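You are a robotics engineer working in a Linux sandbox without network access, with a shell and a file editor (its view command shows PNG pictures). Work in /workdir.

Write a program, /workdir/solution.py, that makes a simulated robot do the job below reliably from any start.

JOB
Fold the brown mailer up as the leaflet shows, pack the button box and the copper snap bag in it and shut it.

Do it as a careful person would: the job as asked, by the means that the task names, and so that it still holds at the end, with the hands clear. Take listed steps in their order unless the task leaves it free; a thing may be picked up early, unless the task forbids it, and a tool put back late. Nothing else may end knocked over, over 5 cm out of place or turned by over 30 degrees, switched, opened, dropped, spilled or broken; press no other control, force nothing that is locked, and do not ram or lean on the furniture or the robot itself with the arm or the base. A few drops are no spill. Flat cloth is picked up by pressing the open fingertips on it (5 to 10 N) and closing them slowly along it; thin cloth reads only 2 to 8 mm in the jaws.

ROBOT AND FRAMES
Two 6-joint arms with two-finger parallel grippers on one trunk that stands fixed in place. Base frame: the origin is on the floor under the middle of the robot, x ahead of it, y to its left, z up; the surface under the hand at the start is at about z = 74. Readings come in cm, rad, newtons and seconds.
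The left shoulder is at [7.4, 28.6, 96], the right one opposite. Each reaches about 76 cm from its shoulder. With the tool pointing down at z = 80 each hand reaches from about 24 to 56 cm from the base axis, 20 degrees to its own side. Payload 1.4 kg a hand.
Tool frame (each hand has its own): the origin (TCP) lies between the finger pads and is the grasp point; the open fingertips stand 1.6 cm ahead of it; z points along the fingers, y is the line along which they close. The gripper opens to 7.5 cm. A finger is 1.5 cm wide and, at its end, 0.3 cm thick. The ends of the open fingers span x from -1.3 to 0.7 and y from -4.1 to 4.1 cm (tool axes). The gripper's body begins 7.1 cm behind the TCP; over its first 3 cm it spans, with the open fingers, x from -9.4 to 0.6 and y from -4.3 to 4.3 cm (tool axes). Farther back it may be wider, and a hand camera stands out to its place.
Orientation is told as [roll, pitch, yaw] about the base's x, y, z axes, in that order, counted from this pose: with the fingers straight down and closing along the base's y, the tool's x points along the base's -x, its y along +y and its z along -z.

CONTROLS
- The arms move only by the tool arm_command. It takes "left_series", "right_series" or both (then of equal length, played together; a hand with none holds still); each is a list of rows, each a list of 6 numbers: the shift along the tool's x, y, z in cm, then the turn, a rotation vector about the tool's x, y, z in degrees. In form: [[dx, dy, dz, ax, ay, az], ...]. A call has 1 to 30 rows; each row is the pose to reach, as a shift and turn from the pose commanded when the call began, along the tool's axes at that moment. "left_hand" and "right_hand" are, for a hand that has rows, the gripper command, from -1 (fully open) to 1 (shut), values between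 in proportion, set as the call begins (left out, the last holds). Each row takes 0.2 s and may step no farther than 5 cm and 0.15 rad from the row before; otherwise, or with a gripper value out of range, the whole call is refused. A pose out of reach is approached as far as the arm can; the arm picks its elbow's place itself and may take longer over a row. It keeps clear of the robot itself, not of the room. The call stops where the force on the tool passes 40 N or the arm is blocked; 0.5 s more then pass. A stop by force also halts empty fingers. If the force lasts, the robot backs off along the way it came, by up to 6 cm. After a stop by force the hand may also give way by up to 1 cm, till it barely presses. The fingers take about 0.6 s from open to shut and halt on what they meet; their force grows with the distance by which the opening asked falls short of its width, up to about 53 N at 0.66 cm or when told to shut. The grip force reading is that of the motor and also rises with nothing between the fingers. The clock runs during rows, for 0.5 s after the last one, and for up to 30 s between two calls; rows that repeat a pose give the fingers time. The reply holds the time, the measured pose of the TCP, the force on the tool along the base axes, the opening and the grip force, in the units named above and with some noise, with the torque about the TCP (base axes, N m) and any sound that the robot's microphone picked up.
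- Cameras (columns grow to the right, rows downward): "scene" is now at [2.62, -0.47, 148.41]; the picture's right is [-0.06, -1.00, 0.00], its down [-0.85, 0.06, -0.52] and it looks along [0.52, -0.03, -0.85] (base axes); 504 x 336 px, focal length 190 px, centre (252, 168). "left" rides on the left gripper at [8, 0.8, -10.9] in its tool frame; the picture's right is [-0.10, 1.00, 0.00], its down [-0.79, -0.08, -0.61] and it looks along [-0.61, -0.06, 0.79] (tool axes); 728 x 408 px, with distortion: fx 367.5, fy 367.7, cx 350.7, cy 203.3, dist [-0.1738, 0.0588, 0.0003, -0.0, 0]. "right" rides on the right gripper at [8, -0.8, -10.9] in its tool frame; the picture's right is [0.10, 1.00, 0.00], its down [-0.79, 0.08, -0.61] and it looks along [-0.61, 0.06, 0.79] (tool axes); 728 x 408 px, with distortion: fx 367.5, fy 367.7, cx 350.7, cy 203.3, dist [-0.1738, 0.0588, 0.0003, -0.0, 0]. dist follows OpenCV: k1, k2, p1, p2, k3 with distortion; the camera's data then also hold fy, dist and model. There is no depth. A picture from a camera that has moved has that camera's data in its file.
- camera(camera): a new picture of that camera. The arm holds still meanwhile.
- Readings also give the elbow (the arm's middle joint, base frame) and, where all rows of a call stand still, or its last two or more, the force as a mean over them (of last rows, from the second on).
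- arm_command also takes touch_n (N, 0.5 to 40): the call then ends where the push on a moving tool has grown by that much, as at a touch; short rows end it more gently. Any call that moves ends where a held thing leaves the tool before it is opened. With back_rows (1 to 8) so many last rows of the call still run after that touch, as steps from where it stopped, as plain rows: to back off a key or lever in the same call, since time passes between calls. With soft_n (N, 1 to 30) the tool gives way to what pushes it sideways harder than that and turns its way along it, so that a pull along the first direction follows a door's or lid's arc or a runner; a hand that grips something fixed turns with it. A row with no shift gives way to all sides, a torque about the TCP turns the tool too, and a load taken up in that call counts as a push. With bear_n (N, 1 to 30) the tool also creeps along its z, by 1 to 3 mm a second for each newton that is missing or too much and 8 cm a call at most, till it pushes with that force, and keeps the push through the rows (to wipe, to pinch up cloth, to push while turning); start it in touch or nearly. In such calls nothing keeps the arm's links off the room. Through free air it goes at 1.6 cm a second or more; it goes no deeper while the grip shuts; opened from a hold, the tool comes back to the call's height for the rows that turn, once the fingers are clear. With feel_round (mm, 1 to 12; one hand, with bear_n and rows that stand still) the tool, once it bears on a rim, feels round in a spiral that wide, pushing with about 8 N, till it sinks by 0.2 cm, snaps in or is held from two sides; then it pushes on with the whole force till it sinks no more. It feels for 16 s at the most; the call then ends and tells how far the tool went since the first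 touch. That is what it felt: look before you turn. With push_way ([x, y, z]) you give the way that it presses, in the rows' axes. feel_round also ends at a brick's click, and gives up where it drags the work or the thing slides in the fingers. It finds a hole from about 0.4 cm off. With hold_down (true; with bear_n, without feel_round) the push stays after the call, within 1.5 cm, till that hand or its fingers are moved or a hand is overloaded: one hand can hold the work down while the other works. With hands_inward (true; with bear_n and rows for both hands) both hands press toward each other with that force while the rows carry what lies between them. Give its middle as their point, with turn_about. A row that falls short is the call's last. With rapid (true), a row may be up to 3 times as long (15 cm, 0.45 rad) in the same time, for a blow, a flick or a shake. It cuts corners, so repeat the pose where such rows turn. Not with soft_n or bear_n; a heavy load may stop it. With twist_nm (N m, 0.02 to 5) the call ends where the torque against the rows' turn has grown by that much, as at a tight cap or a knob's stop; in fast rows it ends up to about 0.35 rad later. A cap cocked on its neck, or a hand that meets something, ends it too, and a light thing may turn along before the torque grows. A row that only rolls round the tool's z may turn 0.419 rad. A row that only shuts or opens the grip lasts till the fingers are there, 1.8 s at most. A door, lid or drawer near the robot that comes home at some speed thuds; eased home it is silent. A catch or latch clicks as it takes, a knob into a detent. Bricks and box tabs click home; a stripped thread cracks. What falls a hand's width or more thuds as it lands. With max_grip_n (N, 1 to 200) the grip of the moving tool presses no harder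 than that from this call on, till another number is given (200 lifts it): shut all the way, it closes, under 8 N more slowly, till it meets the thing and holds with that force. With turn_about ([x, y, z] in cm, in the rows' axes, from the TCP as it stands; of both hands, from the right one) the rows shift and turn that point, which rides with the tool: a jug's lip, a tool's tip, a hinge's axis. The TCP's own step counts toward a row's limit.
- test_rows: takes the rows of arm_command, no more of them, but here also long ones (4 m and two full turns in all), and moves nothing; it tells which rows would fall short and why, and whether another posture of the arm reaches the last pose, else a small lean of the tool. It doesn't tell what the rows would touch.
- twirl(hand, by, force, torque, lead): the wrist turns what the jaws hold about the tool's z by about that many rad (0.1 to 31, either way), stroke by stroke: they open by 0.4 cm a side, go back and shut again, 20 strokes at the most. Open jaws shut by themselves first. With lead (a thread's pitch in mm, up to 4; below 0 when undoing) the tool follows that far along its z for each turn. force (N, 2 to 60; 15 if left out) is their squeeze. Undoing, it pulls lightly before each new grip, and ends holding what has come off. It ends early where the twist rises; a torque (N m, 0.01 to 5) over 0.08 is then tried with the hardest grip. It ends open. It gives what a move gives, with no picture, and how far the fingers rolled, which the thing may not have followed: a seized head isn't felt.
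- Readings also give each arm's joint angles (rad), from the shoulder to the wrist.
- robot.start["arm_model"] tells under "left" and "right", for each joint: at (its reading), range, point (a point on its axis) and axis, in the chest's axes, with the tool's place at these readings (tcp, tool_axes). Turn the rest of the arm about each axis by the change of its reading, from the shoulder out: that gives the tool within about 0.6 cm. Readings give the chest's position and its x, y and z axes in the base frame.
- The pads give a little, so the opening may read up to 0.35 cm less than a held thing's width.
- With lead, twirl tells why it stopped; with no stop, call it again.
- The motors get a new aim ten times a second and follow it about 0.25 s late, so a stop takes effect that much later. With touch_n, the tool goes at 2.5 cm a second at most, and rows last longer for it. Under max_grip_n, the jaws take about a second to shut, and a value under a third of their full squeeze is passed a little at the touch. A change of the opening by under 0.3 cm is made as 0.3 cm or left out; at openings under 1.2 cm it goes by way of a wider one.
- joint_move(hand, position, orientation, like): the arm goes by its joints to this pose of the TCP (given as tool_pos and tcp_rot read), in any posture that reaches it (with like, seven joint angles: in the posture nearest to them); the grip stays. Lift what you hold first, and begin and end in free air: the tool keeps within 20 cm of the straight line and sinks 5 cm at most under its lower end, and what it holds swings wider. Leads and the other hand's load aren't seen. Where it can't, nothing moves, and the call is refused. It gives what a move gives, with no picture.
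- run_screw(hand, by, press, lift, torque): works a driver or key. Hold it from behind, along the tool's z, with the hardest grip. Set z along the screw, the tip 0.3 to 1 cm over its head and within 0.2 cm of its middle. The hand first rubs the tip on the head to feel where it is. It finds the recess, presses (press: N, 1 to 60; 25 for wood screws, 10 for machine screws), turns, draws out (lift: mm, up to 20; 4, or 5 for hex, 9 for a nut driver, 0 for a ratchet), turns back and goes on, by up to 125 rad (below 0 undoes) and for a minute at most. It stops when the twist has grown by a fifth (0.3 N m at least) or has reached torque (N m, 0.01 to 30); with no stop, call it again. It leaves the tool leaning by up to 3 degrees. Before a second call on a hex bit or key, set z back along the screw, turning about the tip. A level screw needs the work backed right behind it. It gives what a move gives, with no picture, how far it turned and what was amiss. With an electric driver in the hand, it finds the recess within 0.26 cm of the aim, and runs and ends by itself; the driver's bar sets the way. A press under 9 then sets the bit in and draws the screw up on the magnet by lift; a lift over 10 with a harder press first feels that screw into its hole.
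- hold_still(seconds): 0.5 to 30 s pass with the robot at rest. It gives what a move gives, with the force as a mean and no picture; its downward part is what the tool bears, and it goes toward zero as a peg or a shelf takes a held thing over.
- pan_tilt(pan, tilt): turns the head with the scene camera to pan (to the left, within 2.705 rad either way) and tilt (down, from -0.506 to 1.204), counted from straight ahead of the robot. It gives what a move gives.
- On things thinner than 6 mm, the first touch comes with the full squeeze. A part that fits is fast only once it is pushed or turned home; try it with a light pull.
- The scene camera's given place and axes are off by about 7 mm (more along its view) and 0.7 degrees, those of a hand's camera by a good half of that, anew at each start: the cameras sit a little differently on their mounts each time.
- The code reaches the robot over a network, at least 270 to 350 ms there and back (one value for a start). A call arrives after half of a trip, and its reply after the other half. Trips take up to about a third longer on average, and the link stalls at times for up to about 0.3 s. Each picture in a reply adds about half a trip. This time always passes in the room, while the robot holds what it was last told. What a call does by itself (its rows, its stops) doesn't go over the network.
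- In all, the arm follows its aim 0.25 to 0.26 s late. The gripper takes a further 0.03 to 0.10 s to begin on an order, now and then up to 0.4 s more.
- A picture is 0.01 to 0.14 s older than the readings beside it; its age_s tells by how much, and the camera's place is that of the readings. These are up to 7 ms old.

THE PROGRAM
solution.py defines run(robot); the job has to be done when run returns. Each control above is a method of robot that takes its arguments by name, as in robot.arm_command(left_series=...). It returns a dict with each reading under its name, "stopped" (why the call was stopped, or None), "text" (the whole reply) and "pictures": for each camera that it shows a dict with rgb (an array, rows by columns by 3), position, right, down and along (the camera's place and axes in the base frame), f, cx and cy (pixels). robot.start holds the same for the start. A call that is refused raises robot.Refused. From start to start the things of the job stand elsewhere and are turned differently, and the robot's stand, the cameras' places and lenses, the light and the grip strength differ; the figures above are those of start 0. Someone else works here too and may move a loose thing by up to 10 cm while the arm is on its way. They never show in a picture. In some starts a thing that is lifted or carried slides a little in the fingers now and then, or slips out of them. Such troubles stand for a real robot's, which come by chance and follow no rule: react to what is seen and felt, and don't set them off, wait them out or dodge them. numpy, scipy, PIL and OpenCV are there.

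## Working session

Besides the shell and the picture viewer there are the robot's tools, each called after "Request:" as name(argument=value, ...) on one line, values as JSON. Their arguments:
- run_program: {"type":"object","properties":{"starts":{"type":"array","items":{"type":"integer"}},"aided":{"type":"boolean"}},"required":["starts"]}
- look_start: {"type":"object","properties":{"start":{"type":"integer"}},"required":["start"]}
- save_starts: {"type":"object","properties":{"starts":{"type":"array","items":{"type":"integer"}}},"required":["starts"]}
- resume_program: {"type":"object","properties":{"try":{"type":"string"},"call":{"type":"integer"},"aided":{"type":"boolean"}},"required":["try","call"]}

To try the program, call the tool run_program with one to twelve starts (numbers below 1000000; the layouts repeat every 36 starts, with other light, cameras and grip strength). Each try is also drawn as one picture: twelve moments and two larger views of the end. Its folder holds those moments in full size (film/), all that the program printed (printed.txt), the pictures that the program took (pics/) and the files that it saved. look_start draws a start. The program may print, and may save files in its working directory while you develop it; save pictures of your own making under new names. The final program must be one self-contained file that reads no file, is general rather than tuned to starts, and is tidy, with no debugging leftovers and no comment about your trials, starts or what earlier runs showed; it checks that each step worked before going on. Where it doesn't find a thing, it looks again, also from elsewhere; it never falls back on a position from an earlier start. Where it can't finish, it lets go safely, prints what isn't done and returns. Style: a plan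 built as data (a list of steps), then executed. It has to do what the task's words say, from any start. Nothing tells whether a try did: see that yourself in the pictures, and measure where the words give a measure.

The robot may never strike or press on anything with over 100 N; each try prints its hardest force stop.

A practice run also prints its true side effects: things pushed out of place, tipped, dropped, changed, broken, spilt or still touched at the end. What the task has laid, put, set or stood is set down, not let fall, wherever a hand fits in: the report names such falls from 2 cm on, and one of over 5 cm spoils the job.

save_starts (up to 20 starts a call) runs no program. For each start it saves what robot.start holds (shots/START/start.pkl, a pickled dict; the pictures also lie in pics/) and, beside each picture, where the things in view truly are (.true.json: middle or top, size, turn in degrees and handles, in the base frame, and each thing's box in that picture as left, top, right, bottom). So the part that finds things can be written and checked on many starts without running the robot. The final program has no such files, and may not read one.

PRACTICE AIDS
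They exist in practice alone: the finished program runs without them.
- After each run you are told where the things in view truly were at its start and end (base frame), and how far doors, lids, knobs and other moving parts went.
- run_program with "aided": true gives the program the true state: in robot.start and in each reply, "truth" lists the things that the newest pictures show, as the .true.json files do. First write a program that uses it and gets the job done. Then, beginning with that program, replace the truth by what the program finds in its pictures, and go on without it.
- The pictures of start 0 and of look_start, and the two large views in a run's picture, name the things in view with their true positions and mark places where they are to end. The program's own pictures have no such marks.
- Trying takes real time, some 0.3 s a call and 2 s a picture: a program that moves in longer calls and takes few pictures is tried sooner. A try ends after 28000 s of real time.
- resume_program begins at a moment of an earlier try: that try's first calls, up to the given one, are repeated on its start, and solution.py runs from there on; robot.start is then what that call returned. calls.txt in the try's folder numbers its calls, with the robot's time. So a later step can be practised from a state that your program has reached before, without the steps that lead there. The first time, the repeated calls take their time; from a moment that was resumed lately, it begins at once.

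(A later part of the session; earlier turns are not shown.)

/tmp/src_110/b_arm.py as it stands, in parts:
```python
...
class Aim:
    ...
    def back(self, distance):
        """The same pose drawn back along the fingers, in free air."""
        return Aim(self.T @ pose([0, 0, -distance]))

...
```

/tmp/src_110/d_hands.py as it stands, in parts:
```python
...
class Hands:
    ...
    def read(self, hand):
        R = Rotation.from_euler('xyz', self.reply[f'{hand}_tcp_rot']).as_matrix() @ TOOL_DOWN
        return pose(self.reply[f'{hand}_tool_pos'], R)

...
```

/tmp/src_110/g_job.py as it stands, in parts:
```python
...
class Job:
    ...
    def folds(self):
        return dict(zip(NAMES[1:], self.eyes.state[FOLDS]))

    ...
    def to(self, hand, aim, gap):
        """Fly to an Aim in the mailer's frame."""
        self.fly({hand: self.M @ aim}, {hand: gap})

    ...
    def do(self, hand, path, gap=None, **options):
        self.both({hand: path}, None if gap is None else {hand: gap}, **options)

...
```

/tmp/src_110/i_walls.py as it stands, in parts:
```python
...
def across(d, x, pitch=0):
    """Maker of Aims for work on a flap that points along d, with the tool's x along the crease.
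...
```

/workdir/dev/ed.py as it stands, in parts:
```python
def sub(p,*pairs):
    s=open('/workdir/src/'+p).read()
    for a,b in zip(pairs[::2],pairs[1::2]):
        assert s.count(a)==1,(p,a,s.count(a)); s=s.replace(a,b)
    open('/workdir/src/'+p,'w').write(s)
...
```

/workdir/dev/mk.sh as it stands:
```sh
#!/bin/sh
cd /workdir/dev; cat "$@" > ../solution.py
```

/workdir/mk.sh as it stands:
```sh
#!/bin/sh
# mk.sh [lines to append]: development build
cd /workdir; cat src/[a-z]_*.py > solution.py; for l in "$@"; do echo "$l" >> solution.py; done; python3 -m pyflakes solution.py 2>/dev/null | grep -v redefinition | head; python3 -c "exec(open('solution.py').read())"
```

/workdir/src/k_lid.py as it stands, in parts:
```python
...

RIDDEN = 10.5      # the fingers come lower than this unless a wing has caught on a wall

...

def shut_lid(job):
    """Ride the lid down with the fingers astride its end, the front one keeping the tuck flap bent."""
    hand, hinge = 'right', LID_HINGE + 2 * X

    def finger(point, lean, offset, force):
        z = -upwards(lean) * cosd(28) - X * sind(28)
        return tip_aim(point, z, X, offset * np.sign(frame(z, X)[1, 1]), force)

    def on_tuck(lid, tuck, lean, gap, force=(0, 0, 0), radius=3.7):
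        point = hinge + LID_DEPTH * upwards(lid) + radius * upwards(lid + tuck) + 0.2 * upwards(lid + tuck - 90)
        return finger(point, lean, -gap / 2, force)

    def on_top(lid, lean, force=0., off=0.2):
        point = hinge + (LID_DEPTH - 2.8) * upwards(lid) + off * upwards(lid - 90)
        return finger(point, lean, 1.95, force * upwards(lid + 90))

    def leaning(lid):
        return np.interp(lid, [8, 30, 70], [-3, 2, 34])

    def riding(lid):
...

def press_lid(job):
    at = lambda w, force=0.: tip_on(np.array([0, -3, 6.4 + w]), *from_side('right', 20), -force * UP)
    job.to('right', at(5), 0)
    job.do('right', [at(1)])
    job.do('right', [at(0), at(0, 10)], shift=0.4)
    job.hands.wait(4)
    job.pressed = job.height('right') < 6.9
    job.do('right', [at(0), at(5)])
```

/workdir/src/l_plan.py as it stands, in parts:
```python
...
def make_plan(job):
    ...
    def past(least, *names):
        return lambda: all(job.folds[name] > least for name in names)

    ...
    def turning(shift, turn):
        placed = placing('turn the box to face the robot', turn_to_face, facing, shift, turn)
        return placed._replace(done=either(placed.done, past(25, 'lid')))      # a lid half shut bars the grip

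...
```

```bash
cd /workdir; cat > /tmp/e2.py <<'EOF'
exec(open('dev/ed.py').read())
sub('k_lid.py', "def shut_lid(job):", "def ride_lid(job):", "def press_lid(job):", '''def shut_lid(job):
    """Bending the tuck flap of a half shut lid would shove the box away, so then the other hand holds it down."""
    if job.folds['lid'] < HALF_SHUT:
        return ride_lid(job)
    on_wall = lambda above, force=0.: across(-X, -Y, 22)(8.5, 6.5 + above, 35, 0, 2, (0, -force))
    job.to('left', on_wall(0).back(5), 0)
    job.do('left', [on_wall(1), on_wall(0), on_wall(0, 12)], shift=0.8)
    ride_lid(job)
    job.do('left', [on_wall(0), on_wall(0).back(5)])


def press_lid(job):''', "RIDDEN = 10.5 ", "HALF_SHUT = 25\nRIDDEN = 10.5 ")
sub('l_plan.py', "past(25, 'lid')", "past(HALF_SHUT, 'lid')")
EOF
python3 /tmp/e2.py;  ./mk.sh "USE_TRUTH = 'x'" "TRIES = 2"
```

```text
(no output)
```

Request:
resume_program(try="110_start247", call=425, aided=true)

```text
start 247: the program ran to its end; ended at 1054 s after 27 calls; force stops 0; side effects: none; picture: runs/112_start247/film.png
truly, at the start (base frame, cm): brown mailer middle [46.1, 10.5, 74.1], turned 17.0 degrees; button box middle [44.4, -37.6, 74.9], turned -140.0 degrees; brown mailer inside top [46.0, 10.9, 74.3], turned 17.0 degrees; copper snap bag middle [41.7, 44.8, 74.9], turned 41.0 degrees; knurled mast rod middle [31.5, -51.0, 81.0], turned -90.0 degrees; teal thread cone middle [41.5, -49.2, 79.6], turned 120.0 degrees; plain mast rod middle [31.5, -56.5, 81.0], turned -90.0 degrees; orange thread cone middle [41.5, -58.5, 79.6], turned -20.0 degrees; purple thread cone middle [51.0, -49.2, 79.6], turned 50.0 degrees; peg block middle [31.5, -56.0, 75.2], turned -90.0 degrees; black thumb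 nut middle [31.5, -61.5, 76.1], turned -90.0 degrees; yellow thread cone middle [51.0, -58.5, 79.6], turned -90.0 degrees; brown mailer tuck flap middle [39.1, 33.3, 74.1], turned to -0.0 degrees (shut 90.0, open 0.0); brown mailer lid middle [41.3, 26.0, 74.1], turned to -0.0 degrees (shut 90.0, open 0.0); brown mailer left lid wing middle [31.8, 23.1, 74.1], turned to 0.0 degrees (shut 90.0, open 0.0); brown mailer right lid wing middle [50.8, 28.9, 74.1], turned to 0.0 degrees (shut 90.0, open 0.0)
truly, at the end (base frame, cm): brown mailer right wall top middle [40.5, -9.0, 80.3], turned to 83.9 degrees (shut 90.0, open 0.0); brown mailer right front ear middle [37.6, -8.9, 77.1], turned to 89.4 degrees (shut 90.0, open 0.0); brown mailer left wall top middle [40.7, 8.1, 80.3], turned to 85.5 degrees (shut 90.0, open 0.0); brown mailer right outer wall middle [40.5, -9.3, 77.2], turned to 89.6 degrees (shut 90.0, open 0.0); brown mailer right inner wall middle [40.6, -8.6, 77.4], turned to 95.4 degrees (shut 90.0, open 0.0); brown mailer left front ear middle [37.7, 8.1, 77.1], turned to 89.4 degrees (shut 90.0, open 0.0); brown mailer right lid wing middle [40.7, -8.1, 77.8], turned to 92.1 degrees (shut 90.0, open 0.0); brown mailer left outer wall middle [40.7, 8.4, 77.2], turned to 89.6 degrees (shut 90.0, open 0.0); brown mailer left inner wall middle [40.7, 7.7, 77.3], turned to 93.8 degrees (shut 90.0, open 0.0); brown mailer left lid wing middle [40.8, 7.1, 77.8], turned to 92.8 degrees (shut 90.0, open 0.0); brown mailer front wall middle [35.4, -0.4, 77.2], turned to 89.2 degrees (shut 90.0, open 0.0); brown mailer lid middle [40.6, -0.5, 80.0], turned to 91.3 degrees (shut 90.0, open 0.0); brown mailer tuck flap middle [35.7, -0.4, 77.1], turned to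 88.3 degrees (shut 90.0, open 0.0); brown mailer back wall middle [45.7, -0.5, 77.2], turned to 91.2 degrees (shut 90.0, open 0.0); teal thread cone middle [41.5, -49.2, 79.6], turned 120.0 degrees; knurled mast rod middle [31.5, -51.0, 81.0], turned -90.0 degrees
truly, parts that move: brown mailer tuck flap turns from 90 (shut) to 0 (open) degrees: -0 at the start, -0 to 124.3 on the way, 88.3 at the end; brown mailer lid turns from 90 (shut) to 0 (open) degrees: -0 at the start, -0 to 91.5 on the way, 91.3 at the end; brown mailer left lid wing turns from 90 (shut) to 0 (open) degrees: 0 at the start, 0 to 92.8 on the way, 92.8 at the end; brown mailer right lid wing turns from 90 (shut) to 0 (open) degrees: 0 at the start, 0 to 92.1 on the way, 92.1 at the end; brown mailer right wall top turns from 90 (shut) to 0 (open) degrees: 84 at the start, 83.9 to 84 on the way, 83.9 at the end; brown mailer left wall top turns from 90 (shut) to 0 (open) degrees: 85.5 at the start, 85.5 to 85.5 on the way, 85.5 at the end; brown mailer right outer wall turns from 90 (shut) to 0 (open) degrees: 89.6 at the start, 89.6 to 89.6 on the way, 89.6 at the end; brown mailer right inner wall turns from 90 (shut) to 0 (open) degrees: 95.3 at the start, 95.3 to 95.4 on the way, 95.4 at the end
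The mailer is folded, packed and shut.
last: [452] press lid home: 91 88 off -0.0,0.0,-0.4 {'Lto': 4, 'Lin': -4, 'Rto': 6, 'Rin': -6}  t=1054
```

```bash
cd /workdir; head -50 runs/112_start247/log.txt | cut -c1-200
```

```text
# shut the lid
426 987 l6 -11.2,-4.1,10.0 e-0.0,-0.2,-0.3 g0.0 F3 | fr=90 ba=91 li=45 tu=78 Lou=90 Lto=86 Lin=94 Lbaea=89 Lfrea=89 Lwi=93 Rou=90 Rto=84 Rin=95 Rbaea=89 Rfrea=89 Rwi=92 M=40.3,-0.5,-91.0 box=40.7,-3.0
427 990 l12 -8.3,-2.1,6.6 e0.2,-0.1,0.1 g0.0 F17 |  
428 995 r17 2.0,-2.8,15.9 e0.0,-0.1,-0.3 g4.6 F6 |  
429 996 r3 1.9,-3.3,12.1 e-0.1,-0.0,-0.1 g4.6 F4 | li=48 tu=81 
430 998 r5 2.3,-0.7,10.4 e0.3,0.8,-0.0 g4.6 F6 | ba=90 tu=121 box=40.8,-3.0,75.2,-180.0 
431 999 r2 2.2,-1.1,9.9 e0.2,0.7,-0.1 g3.7 F5 | li=53 tu=124 M=40.3,-0.5,-90.0 
432 1001 r5 2.1,-2.5,7.1 e0.1,0.1,0.0 g3.8 F4 | ba=91 li=75 tu=118 bag=40.7,4.0,75.2,-81.0 
433 1004 r10 2.1,-3.8,6.3 e0.1,0.1,0.0 g4.0 F13 | fr=89 li=91 tu=88 
434 1012 hold_still | li=92 
435 1014 r4 2.0,-4.0,12.1 e-0.0,-0.1,0.0 g4.0 F3 | li=90 tu=89 
436 1016 l7 -11.2,-3.8,10.4 e-0.0,0.0,0.1 g0.0 F4 |  
437 1021 l19 -18.8,-8.1,14.1 e-0.0,0.0,0.2 g0.0 F2 r19 17.9,-7.8,14.0 e-0.0,0.0,-0.0 g4.0 F3 |  
438 1022 l2 -18.8,-8.1,14.1 e-0.0,0.0,0.2 g0.0 F3 r2 17.9,-7.8,14.0 e-0.0,0.0,-0.0 g0.0 F1 |  
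442 1028 hold_still |  
> [442] shut lid: 90 89 off -0.0,-0.2,-0.3 {'tu': -6, 'Lin': -4, 'Rto': 6, 'Rin': -6}  cpu 3.5
# press the lid home
443 1032 r16 -0.2,-3.1,11.4 e-0.2,-0.1,-0.2 g0.0 F3 |  
444 1034 r3 -0.1,-3.2,7.4 e-0.1,-0.2,-0.2 g0.0 F3 |  
445 1036 r10 -0.1,-3.2,6.3 e-0.1,-0.2,-0.3 g0.0 F12 | li=92 tu=88 
446 1041 hold_still |  
447 1043 r6 -0.1,-3.1,11.6 e-0.1,-0.1,-0.0 g0.0 F2 | li=91 
448 1047 l16 -18.9,-7.9,14.3 e-0.0,0.2,0.3 g0.0 F2 r16 17.9,-7.9,14.0 e-0.0,-0.0,0.0 g0.0 F0 |  
452 1054 hold_still |  
> [452] press lid home: 91 88 off -0.0,0.0,-0.4 {'Lto': 4, 'Lin': -4, 'Rto': 6, 'Rin': -6}  cpu 4.6
```

Request:
resume_program(try="110_start247", call=439, aided=true)

```text
start 247: the program ran to its end; ended at 1117 s after 35 calls; force stops 0; side effects: none; picture: runs/113_start247/film.png
truly, at the start (base frame, cm): brown mailer middle [46.1, 10.5, 74.1], turned 17.0 degrees; button box middle [44.4, -37.6, 74.9], turned -140.0 degrees; brown mailer inside top [46.0, 10.9, 74.3], turned 17.0 degrees; copper snap bag middle [41.7, 44.8, 74.9], turned 41.0 degrees; knurled mast rod middle [31.5, -51.0, 81.0], turned -90.0 degrees; teal thread cone middle [41.5, -49.2, 79.6], turned 120.0 degrees; plain mast rod middle [31.5, -56.5, 81.0], turned -90.0 degrees; orange thread cone middle [41.5, -58.5, 79.6], turned -20.0 degrees; purple thread cone middle [51.0, -49.2, 79.6], turned 50.0 degrees; peg block middle [31.5, -56.0, 75.2], turned -90.0 degrees; black thumb nut middle [31.5, -61.5, 76.1], turned -90.0 degrees; yellow thread cone middle [51.0, -58.5, 79.6], turned -90.0 degrees; brown mailer tuck flap middle [39.1, 33.3, 74.1], turned to -0.0 degrees (shut 90.0, open 0.0); brown mailer lid middle [41.3, 26.0, 74.1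], turned to -0.0 degrees (shut 90.0, open 0.0); brown mailer left lid wing middle [31.8, 23.1, 74.1], turned to 0.0 degrees (shut 90.0, open 0.0); brown mailer right lid wing middle [50.8, 28.9, 74.1], turned to 0.0 degrees (shut 90.0, open 0.0)
truly, at the end (base frame, cm): brown mailer middle [41.7, 0.0, 74.1], turned -77.0 degrees; button box middle [42.8, -2.3, 75.2], turned -166.0 degrees; brown mailer inside top [42.1, 0.1, 74.3], turned -77.0 degrees; copper snap bag middle [41.0, 4.7, 75.1]; brown mailer left wall top middle [39.8, 8.3, 80.3], turned to 85.8 degrees (shut 90.0, open 0.0); brown mailer left lid wing middle [39.6, 7.3, 81.3], turned to 92.7 degrees (shut 90.0, open 0.0); brown mailer right lid wing middle [43.1, -7.5, 81.3], turned to 92.0 degrees (shut 90.0, open 0.0); brown mailer right front ear middle [40.8, -8.9, 77.0], turned to 89.5 degrees (shut 90.0, open 0.0); brown mailer right wall top middle [43.6, -8.3, 80.3], turned to 83.7 degrees (shut 90.0, open 0.0); brown mailer left outer wall middle [39.7, 8.6, 77.2], turned to 89.6 degrees (shut 90.0, open 0.0); brown mailer tuck flap middle [36.2, -1.3, 85.0], turned to 56.1 degrees (shut 90.0, open 0.0); brown mailer left inner wall middle [39.8, 7.9, 77.3], turned to 93.6 degrees (shut 90.0, open 0.0); brown mailer right outer wall middle [43.7, -8.6, 77.2], turned to 89.6 degrees (shut 90.0, open 0.0); brown mailer right inner wall middle [43.5, -7.9, 77.4], turned to 95.6 degrees (shut 90.0, open 0.0); brown mailer front wall middle [36.7, -1.2, 77.2], turned to 90.8 degrees (shut 90.0, open 0.0); brown mailer lid middle [42.6, 0.2, 83.1], turned to 53.6 degrees (shut 90.0, open 0.0)
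truly, parts that move: brown mailer tuck flap turns from 90 (shut) to 0 (open) degrees: -0 at the start, -0 to 99 on the way, 56.1 at the end; brown mailer lid turns from 90 (shut) to 0 (open) degrees: -0 at the start, -0 to 87.1 on the way, 53.6 at the end; brown mailer left lid wing turns from 90 (shut) to 0 (open) degrees: 0 at the start, 0 to 92.8 on the way, 92.7 at the end; brown mailer right lid wing turns from 90 (shut) to 0 (open) degrees: 0 at the start, 0 to 92.1 on the way, 92 at the end; brown mailer right wall top turns from 90 (shut) to 0 (open) degrees: 84 at the start, 83.7 to 84 on the way, 83.7 at the end; brown mailer left wall top turns from 90 (shut) to 0 (open) degrees: 85.5 at the start, 85.5 to 85.8 on the way, 85.8 at the end; brown mailer right outer wall turns from 90 (shut) to 0 (open) degrees: 89.6 at the start, 89.6 to 89.6 on the way, 89.6 at the end; brown mailer right inner wall turns from 90 (shut) to 0 (open) degrees: 95.3 at the start, 95.3 to 95.6 on the way, 95.6 at the end
Stopped: could not shut the lid.  Not done: shut the lid; press the lid home.
last: [474] shut lid: 54 56 off 0.0,-0.1,-0.0 {'Lin': -4, 'Lwi': 5, 'Rto': 6, 'Rin': -6, 'Rwi': 10}  t=1117
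```

```bash
cd /workdir; head -50 runs/113_start247/log.txt | cut -c1-200
```

```text
# shut the lid
440 1027 l6 -11.3,-4.1,10.1 e-0.1,-0.2,-0.2 g0.0 F5 | fr=91 ba=91 li=54 tu=58 Lou=90 Lto=86 Lin=94 Lbaea=89 Lfrea=89 Lwi=93 Rou=90 Rto=84 Rin=95 Rbaea=89 Rfrea=89 Rwi=92 M=38.7,-1.1,-93.0 box=39.2,-3.
441 1030 l12 -8.3,-2.3,6.6 e0.2,-0.3,0.1 g0.0 F16 |  
442 1036 r20 2.1,-4.0,15.5 e0.1,-0.0,-0.3 g4.5 F1 |  
443 1037 r3 2.2,-4.5,11.6 e0.2,-0.0,-0.2 g4.5 F4 | li=57 tu=65 M=38.7,-1.2,-93.0 
444 1039 r5 2.3,-1.6,9.4 e0.3,0.4,0.0 g4.6 F7 | ba=90 li=60 tu=99 M=39.7,-0.8,-88.0 box=40.4,-3.2,75.2,-177.0 bag=39.9,3.8,75.1,-81.0 
445 1040 r2 2.6,-1.9,8.3 e0.6,0.3,-0.5 g3.9 F3 | li=72 tu=88 M=39.9,-0.8,-86.0 box=40.6,-3.2,75.2,-176.0 bag=40.0,3.9,75.1,-81.0 
446 1041 r3 2.5,-2.8,6.7 e0.5,-0.2,-0.4 g3.9 F5 | ba=91 li=82 tu=76 
447 1044 r10 2.2,-3.7,7.0 e0.2,0.2,0.7 g3.9 F15 | li=86 tu=44 
448 1053 hold_still | li=87 tu=37 
449 1055 r4 2.0,-3.9,12.2 e-0.0,0.0,0.1 g3.9 F4 | li=55 tu=55 bag=40.0,3.9,75.2,-81.0 
450 1057 l7 -11.2,-3.9,10.4 e-0.0,-0.0,0.1 g0.0 F3 |  
451 1062 l20 -19.2,-7.5,14.1 e-0.0,0.0,0.2 g0.0 F2 r20 17.4,-5.6,13.7 e-0.0,0.0,-0.3 g3.9 F3 | li=54 
452 1063 l2 -19.3,-7.5,14.2 e-0.0,0.0,0.2 g0.0 F2 r2 17.5,-5.7,13.6 e0.0,-0.0,-0.4 g0.0 F1 |  
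456 1070 hold_still |  
> [456] shut lid: 54 55 off -0.0,-0.0,-0.6 {'Lin': -4, 'Rto': 6, 'Rin': -6, 'Rwi': 9}  cpu 4.9
# shut the lid
457 1072 l6 -11.3,-4.1,10.0 e-0.1,-0.2,-0.3 g0.0 F3 |  
458 1076 l12 -8.3,-2.1,6.6 e0.2,-0.1,0.1 g0.0 F17 | bag=40.0,3.9,75.1,-81.0 
459 1081 r22 2.2,-4.3,15.4 e0.2,-0.2,-0.2 g4.6 F4 |  
460 1082 r3 2.2,-4.7,11.3 e0.2,-0.0,-0.3 g4.6 F3 | li=58 tu=65 
461 1084 r5 2.3,-1.4,9.2 e0.3,0.7,0.0 g4.6 F8 | ba=90 li=61 tu=98 Rin=96 M=41.0,-0.2,-79.0 box=42.0,-2.5,75.2,-169.0 bag=40.6,4.5,75.1,-81.0 
462 1086 r2 2.4,-1.8,8.5 e0.4,0.5,-0.2 g3.9 F0 | ba=91 li=71 tu=81 M=41.4,-0.0,-77.0 box=42.5,-2.3,75.2,-166.0 bag=40.7,4.6,75.2,-81.0 stopped in row 2 (right hand): the held thing left the tool;
463 1087 r2 2.6,-1.7,8.3 e0.6,0.5,-0.4 g3.9 F3 | li=72 M=41.4,-0.1,-77.0 bag=40.8,4.6,75.1,-81.0 
464 1089 r3 2.4,-2.5,6.9 e0.4,0.1,-0.2 g3.9 F5 | li=80 tu=71 
465 1092 r10 2.4,-3.7,7.0 e0.4,0.1,0.7 g3.9 F14 | li=86 tu=45 bag=40.7,4.6,75.1,-81.0 
466 1100 hold_still | li=87 tu=37 
467 1102 r4 2.1,-3.7,12.0 e0.1,0.1,-0.1 g3.9 F3 | li=56 tu=56 box=42.5,-2.4,75.2,-166.0 
468 1104 l5 -11.5,-4.4,9.7 e-0.3,-0.5,-0.6 g0.0 F4 |  
469 1109 l20 -19.9,-7.0,14.0 e-0.3,-0.4,0.0 g0.0 F2 r20 17.2,-9.0,13.8 e0.1,-0.2,-0.2 g3.9 F2 | li=54 
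470 1110 l2 -19.9,-7.0,14.0 e-0.3,-0.4,0.0 g0.0 F3 r2 17.2,-9.0,13.7 e0.2,-0.3,-0.3 g0.0 F2 |  
474 1117 hold_still | Rfrea=90 
> [474] shut lid: 54 56 off 0.0,-0.1,-0.0 {'Lin': -4, 'Lwi': 5, 'Rto': 6, 'Rin': -6, 'Rwi': 10}  cpu 4.5
```

```bash
cd /workdir; ./mk.sh "USE_TRUTH = 'x'"; awk 'length>120{print FILENAME": "FNR}' src/[a-y]_*.py
```

```text
src/k_lid.py: 98
```

Request:
run_program(starts=[288,289,290,291,292,293,294,295,296,297,298,247], aided=true)

```text
start 288: the program ran to its end; ended at 1184 s after 495 calls; force stops 0; side effects: none; picture: runs/114_start288/film.png
truly, at the start (base frame, cm): brown mailer middle [50.9, -8.9, 74.1], turned 96.0 degrees; button box middle [39.8, -39.4, 74.9], turned 35.0 degrees; brown mailer inside top [50.5, -9.0, 74.3], turned 96.0 degrees; copper snap bag middle [42.7, 19.9, 74.9], turned -64.0 degrees; brown mailer right lid wing middle [33.6, -0.8, 74.1], turned to 0.0 degrees (shut 90.0, open 0.0); brown mailer right back ear middle [41.7, 0.9, 74.1], turned to 0.0 degrees (shut 90.0, open 0.0); brown mailer left lid wing middle [35.8, -20.6, 74.1], turned to 0.0 degrees (shut 90.0, open 0.0); brown mailer right inner wall middle [48.8, 9.6, 74.1], turned to -0.0 degrees (shut 90.0, open 0.0); brown mailer right wall top middle [49.2, 6.3, 74.1], turned to -0.0 degrees (shut 90.0, open 0.0); brown mailer right outer wall middle [49.6, 2.9, 74.1], turned to -0.0 degrees (shut 90.0, open 0.0); brown mailer lid middle [34.7, -10.7, 74.1], turned to -0.0 degrees (shut 90.0, open 0.0); brown mailer tuck flap middle [27.1, -11.5, 74.1], turned to -0.0 degrees (shut 90.0, open 0.0); brown mailer left back ear middle [44.0, -20.5, 74.1], turned to 0.0 degrees (shut 90.0, open 0.0); brown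 mailer back wall middle [42.7, -9.8, 74.1], turned to -0.0 degrees (shut 90.0, open 0.0); brown mailer left outer wall middle [52.2, -20.7, 74.1], turned to -0.0 degrees (shut 90.0, open 0.0); brown mailer left wall top middle [52.5, -24.1, 74.1], turned to -0.0 degrees (shut 90.0, open 0.0)
truly, at the end (base frame, cm): brown mailer middle [40.7, -0.7, 74.1], turned -91.0 degrees; brown mailer right wall top middle [40.5, -9.2, 80.3], turned to 84.0 degrees (shut 90.0, open 0.0); brown mailer right front ear middle [37.6, -9.2, 77.1], turned to 89.4 degrees (shut 90.0, open 0.0); brown mailer left wall top middle [40.8, 7.8, 80.2], turned to 93.3 degrees (shut 90.0, open 0.0); brown mailer right outer wall middle [40.5, -9.6, 77.2], turned to 89.6 degrees (shut 90.0, open 0.0); brown mailer left front ear middle [37.9, 7.8, 77.1], turned to 89.4 degrees (shut 90.0, open 0.0); brown mailer right inner wall middle [40.5, -8.9, 77.4], turned to 95.3 degrees (shut 90.0, open 0.0); brown mailer right lid wing middle [40.7, -8.0, 77.8], turned to 101.0 degrees (shut 90.0, open 0.0); brown mailer left outer wall middle [40.8, 8.1, 77.2], turned to 89.6 degrees (shut 90.0, open 0.0); brown mailer left inner wall middle [40.8, 7.4, 77.2], turned to 86.0 degrees (shut 90.0, open 0.0); brown mailer left lid wing middle [40.9, 6.6, 77.8], turned to 100.4 degrees (shut 90.0, open 0.0); brown mailer front wall middle [35.5, -0.6, 77.2], turned to 89.2 degrees (shut 90.0, open 0.0); brown mailer tuck flap middle [35.8, -0.6, 77.1], turned to 88.1 degrees (shut 90.0, open 0.0); brown mailer lid middle [40.7, -0.7, 80.0], turned to 91.5 degrees (shut 90.0, open 0.0); brown mailer back wall middle [45.8, -0.8, 77.2], turned to 91.2 degrees (shut 90.0, open 0.0)
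truly, parts that move: brown mailer right lid wing turns from 90 (shut) to 0 (open) degrees: 0 at the start, -0.7 to 171.8 on the way, 101 at the end; brown mailer right back ear turns from 90 (shut) to 0 (open) degrees: 0 at the start, -20.5 to 149.5 on the way, 89.5 at the end; brown mailer left lid wing turns from 90 (shut) to 0 (open) degrees: 0 at the start, -1.4 to 171.4 on the way, 100.4 at the end; brown mailer right inner wall turns from 90 (shut) to 0 (open) degrees: -0 at the start, -0 to 119.2 on the way, 95.3 at the end; brown mailer right wall top turns from 90 (shut) to 0 (open) degrees: -0 at the start, -0 to 96.7 on the way, 84 at the end; brown mailer right outer wall turns from 90 (shut) to 0 (open) degrees: -0 at the start, -0 to 90.4 on the way, 89.6 at the end; brown mailer lid turns from 90 (shut) to 0 (open) degrees: -0 at the start, -6.8 to 91.5 on the way, 91.5 at the end; brown mailer tuck flap turns from 90 (shut) to 0 (open) degrees: -0 at the start, -0 to 115.6 on the way, 88.1 at the end
[25] edge 34 far 75 mid 0 M 51.5,-8.9,96.3 G 0.6,0.0,0.3
The mailer is folded, packed and shut.
last: [495] press lid home: 92 88 off -0.1,0.2,0.2 {'tu': -17, 'Rto': 5, 'Rin': -6}  t=1184

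start 289: the program ran to its end; ended at 80 s after 44 calls; force stops 0; side effects: none; picture: runs/114_start289/film.png
truly, at the start (base frame, cm): brown mailer middle [39.9, 0.4, 74.1], turned 77.0 degrees; button box middle [32.1, -25.0, 74.9], turned -85.0 degrees; brown mailer inside top [39.5, 0.5, 74.3], turned 77.0 degrees; copper snap bag middle [34.3, 36.3, 74.9], turned -102.0 degrees; brown mailer left back ear middle [29.7, -8.3, 74.1], turned to 0.0 degrees (shut 90.0, open 0.0); brown mailer left outer wall middle [37.3, -11.2, 74.1], turned to -0.0 degrees (shut 90.0, open 0.0); brown mailer right back ear middle [34.4, 12.7, 74.1], turned to 0.0 degrees (shut 90.0, open 0.0); brown mailer left wall top middle [36.5, -14.5, 74.1], turned to -0.0 degrees (shut 90.0, open 0.0); brown mailer right inner wall middle [43.9, 18.6, 74.1], turned to -0.0 degrees (shut 90.0, open 0.0); brown mailer right wall top middle [43.2, 15.4, 74.1], turned to -0.0 degrees (shut 90.0, open 0.0); brown mailer left inner wall middle [35.8, -17.7, 74.1], turned to -0.0 degrees (shut 90.0, open 0.0); brown mailer right lid wing middle [26.2, 13.7, 74.1], turned to 0.0 degrees (shut 90.0, open 0.0); brown mailer back wall middle [31.9, 2.2, 74.1], turned to -0.0 degrees (shut 90.0, open 0.0); brown mailer left lid wing middle [21.8, -5.7, 74.1], turned to 0.0 degrees (shut 90.0, open 0.0); brown mailer right outer wall middle [42.5, 12.1, 74.1], turned to -0.0 degrees (shut 90.0, open 0.0); brown mailer left front ear middle [45.4, -11.8, 74.1], turned to -0.0 degrees (shut 90.0, open 0.0)
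truly, at the end (base frame, cm): brown mailer middle [39.9, 0.4, 74.1], turned 77.0 degrees; button box middle [32.1, -25.0, 74.9], turned -85.0 degrees; brown mailer inside top [39.5, 0.5, 74.3], turned 77.0 degrees; copper snap bag middle [34.3, 36.3, 74.9], turned -102.0 degrees; brown mailer left inner wall middle [35.8, -17.7, 74.1], turned to -0.0 degrees (shut 90.0, open 0.0); brown mailer left wall top middle [36.5, -14.5, 74.1], turned to -0.0 degrees (shut 90.0, open 0.0); brown mailer right lid wing middle [26.2, 13.7, 74.1], turned to 0.0 degrees (shut 90.0, open 0.0); brown mailer left back ear middle [29.7, -8.3, 74.1], turned to 0.0 degrees (shut 90.0, open 0.0); brown mailer left outer wall middle [37.3, -11.2, 74.1], turned to -0.0 degrees (shut 90.0, open 0.0); brown mailer right back ear middle [34.4, 12.7, 74.1], turned to 0.0 degrees (shut 90.0, open 0.0); brown mailer left lid wing middle [21.8, -5.7, 74.1], turned to 0.0 degrees (shut 90.0, open 0.0); brown mailer right inner wall middle [43.9, 18.6, 74.1], turned to -0.0 degrees (shut 90.0, open 0.0); brown mailer right wall top middle [43.2, 15.4, 74.1], turned to -0.0 degrees (shut 90.0, open 0.0); brown mailer right outer wall middle [42.5, 12.1, 74.1], turned to -0.0 degrees (shut 90.0, open 0.0); brown mailer left front ear middle [45.4, -11.8, 74.1], turned to -0.0 degrees (shut 90.0, open 0.0); brown mailer lid middle [24.0, 4.0, 74.1], turned to -0.0 degrees (shut 90.0, open 0.0)
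truly, parts that move: brown mailer left back ear turns from 90 (shut) to 0 (open) degrees: 0 at the start, 0 to 0 on the way, 0 at the end; brown mailer left outer wall turns from 90 (shut) to 0 (open) degrees: -0 at the start, -0 to -0 on the way, -0 at the end; brown mailer right back ear turns from 90 (shut) to 0 (open) degrees: 0 at the start, 0 to 0 on the way, 0 at the end; brown mailer left wall top turns from 90 (shut) to 0 (open) degrees: -0 at the start, -0 to -0 on the way, -0 at the end; brown mailer right inner wall turns from 90 (shut) to 0 (open) degrees: -0 at the start, -0 to -0 on the way, -0 at the end; brown mailer right wall top turns from 90 (shut) to 0 (open) degrees: -0 at the start, -0 to -0 on the way, -0 at the end; brown mailer left inner wall turns from 90 (shut) to 0 (open) degrees: -0 at the start, -0 to -0 on the way, -0 at the end; brown mailer right lid wing turns from 90 (shut) to 0 (open) degrees: 0 at the start, 0 to 0 on the way, 0 at the end
7, in calibrate
    seeming = view.seek(M, 9, range(-12, 13, 2), pull=1)
  File "solution.py", line 622, in seek
    scores = cv2.matchTemplate(card, shape, cv2.TM_CCORR).ravel() - pull * ((shifts**2).sum(1) + turn**2 / 9)
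             ~~~~~~~~~~~~~~~~~^^^^^^^^^^^^^^^^^^^^^^^^^^^
cv2.error: OpenCV(4.12.0) /io/opencv/modules/imgproc/src/templmatch.cpp:1168: error: (-215:Assertion failed) (depth == CV_8U || depth == CV_32F) && type == _templ.type() && _img.dims() <= 2 in function 'matchTemplate'


last:  t=79

start 290: the program ran to its end; ended at 1016 s after 425 calls; force stops 0; side effects: none; picture: runs/114_start290/film.png
truly, at the start (base frame, cm): brown mailer middle [30.3, 5.5, 74.1], turned -63.0 degrees; button box middle [35.6, -25.3, 74.9], turned 154.0 degrees; brown mailer inside top [30.7, 5.7, 74.3], turned -63.0 degrees; copper snap bag middle [39.4, 39.0, 74.9], turned 168.0 degrees; brown mailer left back ear middle [32.7, 18.8, 74.1], turned to 0.0 degrees (shut 90.0, open 0.0); brown mailer left lid wing middle [40.4, 21.7, 74.1], turned to 0.0 degrees (shut 90.0, open 0.0); brown mailer right front ear middle [27.9, -7.7, 74.1], turned to -0.0 degrees (shut 90.0, open 0.0); brown mailer left wall top middle [23.4, 19.2, 74.1], turned to -0.0 degrees (shut 90.0, open 0.0); brown mailer left outer wall middle [25.0, 16.2, 74.1], turned to -0.0 degrees (shut 90.0, open 0.0); brown mailer left inner wall middle [22.0, 22.1, 74.1], turned to -0.0 degrees (shut 90.0, open 0.0); brown mailer front wall middle [23.0, 1.9, 74.1], turned to 0.0 degrees (shut 90.0, open 0.0); brown mailer right outer wall middle [35.7, -5.1, 74.1], turned to -0.0 degrees (shut 90.0, open 0.0); brown mailer right wall top middle [37.2, -8.1, 74.1], turned to -0.0 degrees (shut 90.0, open 0.0); brown mailer back wall middle [37.7, 9.2, 74.1], turned to -0.0 degrees (shut 90.0, open 0.0); brown mailer lid middle [44.8, 12.8, 74.1], turned to -0.0 degrees (shut 90.0,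 open 0.0); brown mailer right inner wall middle [38.7, -11.1, 74.1], turned to -0.0 degrees (shut 90.0, open 0.0)
truly, at the end (base frame, cm): brown mailer middle [42.8, -0.2, 74.1], turned -91.0 degrees; brown mailer right wall top middle [42.6, -8.7, 80.3], turned to 89.8 degrees (shut 90.0, open 0.0); brown mailer right front ear middle [39.7, -8.6, 77.1], turned to 89.4 degrees (shut 90.0, open 0.0); brown mailer left wall top middle [43.0, 8.3, 80.3], turned to 90.4 degrees (shut 90.0, open 0.0); brown mailer left front ear middle [40.1, 8.4, 77.1], turned to 89.4 degrees (shut 90.0, open 0.0); brown mailer right outer wall middle [42.6, -9.0, 77.2], turned to 89.5 degrees (shut 90.0, open 0.0); brown mailer right inner wall middle [42.6, -8.3, 77.3], turned to 89.6 degrees (shut 90.0, open 0.0); brown mailer left outer wall middle [43.0, 8.7, 77.2], turned to 89.5 degrees (shut 90.0, open 0.0); brown mailer right lid wing middle [42.8, -7.5, 77.8], turned to 100.1 degrees (shut 90.0, open 0.0); brown mailer left inner wall middle [43.0, 7.9, 77.3], turned to 88.9 degrees (shut 90.0, open 0.0); brown mailer left lid wing middle [43.1, 7.2, 77.8], turned to 97.3 degrees (shut 90.0, open 0.0); brown mailer front wall middle [37.6, -0.1, 77.2], turned to 89.2 degrees (shut 90.0, open 0.0); brown mailer tuck flap middle [37.9, -0.1, 77.1], turned to 88.1 degrees (shut 90.0, open 0.0); brown mailer lid middle [42.8, -0.2, 80.0], turned to 91.5 degrees (shut 90.0, open 0.0); brown mailer back wall middle [47.9, -0.3, 77.2], turned to 91.2 degrees (shut 90.0, open 0.0); teal thread cone middle [36.5, -49.2, 79.6], turned 120.0 degrees
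truly, parts that move: brown mailer left back ear turns from 90 (shut) to 0 (open) degrees: 0 at the start, -23.9 to 145.2 on the way, 89.4 at the end; brown mailer left lid wing turns from 90 (shut) to 0 (open) degrees: 0 at the start, -0.4 to 165.9 on the way, 97.3 at the end; brown mailer right front ear turns from 90 (shut) to 0 (open) degrees: -0 at the start, -28.6 to 145.8 on the way, 89.4 at the end; brown mailer left wall top turns from 90 (shut) to 0 (open) degrees: -0 at the start, -0 to 99.6 on the way, 90.4 at the end; brown mailer left outer wall turns from 90 (shut) to 0 (open) degrees: -0 at the start, -0 to 90.4 on the way, 89.5 at the end; brown mailer left inner wall turns from 90 (shut) to 0 (open) degrees: -0 at the start, -0 to 119.5 on the way, 88.9 at the end; brown mailer front wall turns from 90 (shut) to 0 (open) degrees: 0 at the start, 0 to 148.8 on the way, 89.2 at the end; brown mailer right outer wall turns from 90 (shut) to 0 (open) degrees: -0 at the start, -0 to 90.4 on the way, 89.5 at the end
[25] edge 21 far 62 mid 1 M 30.3,5.7,-63.5 G -0.0,0.2,-0.5
The mailer is folded, packed and shut.
last: [425] press lid home: 92 88 off -0.1,0.1,-0.2 {'tu': -11}  t=1016

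start 291: the program ran to its end; ended at 988 s after 428 calls; force stops 4, the hardest at 40 N; side effects: none; picture: runs/114_start291/film.png
truly, at the start (base frame, cm): brown mailer middle [30.9, 4.5, 74.1], turned -61.0 degrees; button box middle [43.1, -25.6, 74.9], turned 154.0 degrees; brown mailer inside top [31.3, 4.7, 74.3], turned -61.0 degrees; copper snap bag middle [36.8, 31.6, 74.9], turned 73.0 degrees; brown mailer left back ear middle [32.7, 17.8, 74.1], turned to 0.0 degrees (shut 90.0, open 0.0); brown mailer left outer wall middle [25.1, 14.9, 74.1], turned to -0.0 degrees (shut 90.0, open 0.0); brown mailer left wall top middle [23.4, 17.8, 74.1], turned to -0.0 degrees (shut 90.0, open 0.0); brown mailer right front ear middle [29.2, -8.8, 74.1], turned to -0.0 degrees (shut 90.0, open 0.0); brown mailer left inner wall middle [21.8, 20.7, 74.1], turned to -0.0 degrees (shut 90.0, open 0.0); brown mailer front wall middle [23.8, 0.5, 74.1], turned to 0.0 degrees (shut 90.0, open 0.0); brown mailer right outer wall middle [36.8, -5.9, 74.1], turned to -0.0 degrees (shut 90.0, open 0.0); brown mailer left lid wing middle [40.2, 21.1, 74.1], turned to 0.0 degrees (shut 90.0, open 0.0); brown mailer right wall top middle [38.4, -8.8, 74.1], turned to -0.0 degrees (shut 90.0, open 0.0); brown mailer left front ear middle [18.6, 9.9, 74.1], turned to -0.0 degrees (shut 90.0, open 0.0); brown mailer back wall middle [38.1, 8.5, 74.1], turned to -0.0 degrees (shut 90.0, open 0.0); brown mailer right inner wall middle [40.0, -11.7, 74.1], turned to -0.0 degrees (shut 90.0, open 0.0)
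truly, at the end (base frame, cm): brown mailer middle [44.3, 0.0, 74.1], turned -94.0 degrees; brown mailer right wall top middle [43.7, -8.5, 80.2], turned to 91.4 degrees (shut 90.0, open 0.0); brown mailer right front ear middle [40.8, -8.3, 77.1], turned to 89.4 degrees (shut 90.0, open 0.0); brown mailer left front ear middle [42.0, 8.7, 77.1], turned to 89.4 degrees (shut 90.0, open 0.0); brown mailer right outer wall middle [43.6, -8.8, 77.2], turned to 89.5 degrees (shut 90.0, open 0.0); brown mailer left wall top middle [44.9, 8.5, 80.2], turned to 90.6 degrees (shut 90.0, open 0.0); brown mailer right inner wall middle [43.7, -8.1, 77.3], turned to 88.0 degrees (shut 90.0, open 0.0); brown mailer right lid wing middle [43.9, -7.3, 77.8], turned to 101.2 degrees (shut 90.0, open 0.0); brown mailer left outer wall middle [44.9, 8.8, 77.2], turned to 89.5 degrees (shut 90.0, open 0.0); brown mailer left inner wall middle [44.9, 8.1, 77.3], turned to 88.7 degrees (shut 90.0, open 0.0); brown mailer left lid wing middle [45.0, 7.3, 77.8], turned to 99.6 degrees (shut 90.0, open 0.0); brown mailer front wall middle [39.1, 0.4, 77.2], turned to 89.2 degrees (shut 90.0, open 0.0); brown mailer tuck flap middle [39.4, 0.4, 77.1], turned to 88.1 degrees (shut 90.0, open 0.0); brown mailer lid middle [44.3, 0.0, 80.0], turned to 91.5 degrees (shut 90.0, open 0.0); brown mailer back wall middle [49.4, -0.4, 77.2], turned to 91.2 degrees (shut 90.0, open 0.0); teal thread cone middle [36.5, -49.2, 79.6], turned 120.0 degrees
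truly, parts that move: brown mailer left back ear turns from 90 (shut) to 0 (open) degrees: 0 at the start, -21.9 to 146.6 on the way, 89.4 at the end; brown mailer left outer wall turns from 90 (shut) to 0 (open) degrees: -0 at the start, -0 to 90.4 on the way, 89.5 at the end; brown mailer left wall top turns from 90 (shut) to 0 (open) degrees: -0 at the start, -0.1 to 99.7 on the way, 90.6 at the end; brown mailer right front ear turns from 90 (shut) to 0 (open) degrees: -0 at the start, -25.3 to 144.1 on the way, 89.4 at the end; brown mailer left inner wall turns from 90 (shut) to 0 (open) degrees: -0 at the start, -0 to 119.6 on the way, 88.7 at the end; brown mailer front wall turns from 90 (shut) to 0 (open) degrees: 0 at the start, 0 to 147.1 on the way, 89.2 at the end; brown mailer right outer wall turns from 90 (shut) to 0 (open) degrees: -0 at the start, -0 to 90.4 on the way, 89.5 at the end; brown mailer left lid wing turns from 90 (shut) to 0 (open) degrees: 0 at the start, -0.1 to 170.1 on the way, 99.6 at the end
[25] edge 20 far 62 mid 0 M 30.1,4.4,-60.8 G -0.8,-0.1,0.2
The mailer is folded, packed and shut.
last: [428] press lid home: 92 88 off 0.2,-0.2,-0.3 {'tu': -10}  t=988

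start 292: the program ran to its end; ended at 1009 s after 424 calls; force stops 0; side effects: none; picture: runs/114_start292/film.png
truly, at the start (base frame, cm): brown mailer middle [39.3, 11.1, 74.1], turned -168.0 degrees; button box middle [30.1, -25.0, 74.9], turned 180.0 degrees; brown mailer inside top [39.3, 10.7, 74.3], turned -168.0 degrees; copper snap bag middle [29.2, 34.1, 74.9], turned 160.0 degrees; brown mailer front wall middle [37.5, 19.1, 74.1], turned to 0.0 degrees (shut 90.0, open 0.0); brown mailer right front ear middle [27.0, 16.6, 74.1], turned to -0.0 degrees (shut 90.0, open 0.0); brown mailer right outer wall middle [27.6, 8.5, 74.1], turned to -0.0 degrees (shut 90.0, open 0.0); brown mailer left front ear middle [48.0, 21.3, 74.1], turned to -0.0 degrees (shut 90.0, open 0.0); brown mailer right wall top middle [24.3, 7.8, 74.1], turned to -0.0 degrees (shut 90.0, open 0.0); brown mailer right lid wing middle [33.1, -6.9, 74.1], turned to 0.0 degrees (shut 90.0, open 0.0); brown mailer right back ear middle [30.5, 0.9, 74.1], turned to 0.0 degrees (shut 90.0, open 0.0); brown mailer right inner wall middle [21.1, 7.1, 74.1], turned to -0.0 degrees (shut 90.0, open 0.0); brown mailer left outer wall middle [50.9, 13.6, 74.1], turned to -0.0 degrees (shut 90.0, open 0.0); brown mailer back wall middle [41.0, 3.1, 74.1], turned to -0.0 degrees (shut 90.0, open 0.0); brown mailer left wall top middle [54.2, 14.4, 74.1], turned to -0.0 degrees (shut 90.0, open 0.0); brown mailer lid middle [42.8, -4.8, 74.1], turned to -0.0 degrees (shut 90.0, open 0.0)
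truly, at the end (base frame, cm): brown mailer middle [42.4, 2.3, 74.1], turned -93.0 degrees; brown mailer left wall top middle [42.8, 10.8, 80.3], turned to 85.9 degrees (shut 90.0, open 0.0); brown mailer left front ear middle [39.9, 10.9, 77.1], turned to 89.4 degrees (shut 90.0, open 0.0); brown mailer left outer wall middle [42.9, 11.1, 77.2], turned to 89.6 degrees (shut 90.0, open 0.0); brown mailer left inner wall middle [42.8, 10.4, 77.3], turned to 93.4 degrees (shut 90.0, open 0.0); brown mailer right wall top middle [42.0, -6.2, 80.3], turned to 86.3 degrees (shut 90.0, open 0.0); brown mailer left lid wing middle [42.9, 9.7, 77.8], turned to 96.5 degrees (shut 90.0, open 0.0); brown mailer right outer wall middle [42.0, -6.6, 77.2], turned to 89.6 degrees (shut 90.0, open 0.0); brown mailer right inner wall middle [42.1, -5.8, 77.3], turned to 93.0 degrees (shut 90.0, open 0.0); brown mailer right lid wing middle [42.2, -5.0, 77.8], turned to 101.0 degrees (shut 90.0, open 0.0); brown mailer front wall middle [37.3, 2.5, 77.2], turned to 89.2 degrees (shut 90.0, open 0.0); brown mailer tuck flap middle [37.6, 2.5, 77.1], turned to 88.1 degrees (shut 90.0, open 0.0); brown mailer lid middle [42.5, 2.3, 80.0], turned to 91.5 degrees (shut 90.0, open 0.0); brown mailer back wall middle [47.5, 2.1, 77.2], turned to 91.2 degrees (shut 90.0, open 0.0); teal thread cone middle [36.5, -44.2, 79.6], turned 120.0 degrees; knurled mast rod middle [26.5, -46.0, 81.0], turned -90.0 degrees
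truly, parts that move: brown mailer front wall turns from 90 (shut) to 0 (open) degrees: 0 at the start, 0 to 148.9 on the way, 89.2 at the end; brown mailer right front ear turns from 90 (shut) to 0 (open) degrees: -0 at the start, -29.2 to 144.8 on the way, 89.4 at the end; brown mailer right outer wall turns from 90 (shut) to 0 (open) degrees: -0 at the start, -0 to 90.5 on the way, 89.6 at the end; brown mailer left front ear turns from 90 (shut) to 0 (open) degrees: -0 at the start, -29.2 to 144.1 on the way, 89.4 at the end; brown mailer right wall top turns from 90 (shut) to 0 (open) degrees: -0 at the start, -0 to 98.3 on the way, 86.3 at the end; brown mailer right lid wing turns from 90 (shut) to 0 (open) degrees: 0 at the start, -0.1 to 172 on the way, 101 at the end; brown mailer right back ear turns from 90 (shut) to 0 (open) degrees: 0 at the start, -23.9 to 151.5 on the way, 89.4 at the end; brown mailer right inner wall turns from 90 (shut) to 0 (open) degrees: -0 at the start, -0 to 119.2 on the way, 93 at the end
[25] edge 20 far 63 mid 5 M 39.0,11.2,-167.6 G -0.3,0.1,0.4
The mailer is folded, packed and shut.
last: [424] press lid home: 92 88 off 0.0,-0.1,-0.1 {'tu': -11}  t=1009

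start 293: the program ran to its end; ended at 1045 s after 437 calls; force stops 0; side effects: none; picture: runs/114_start293/film.png
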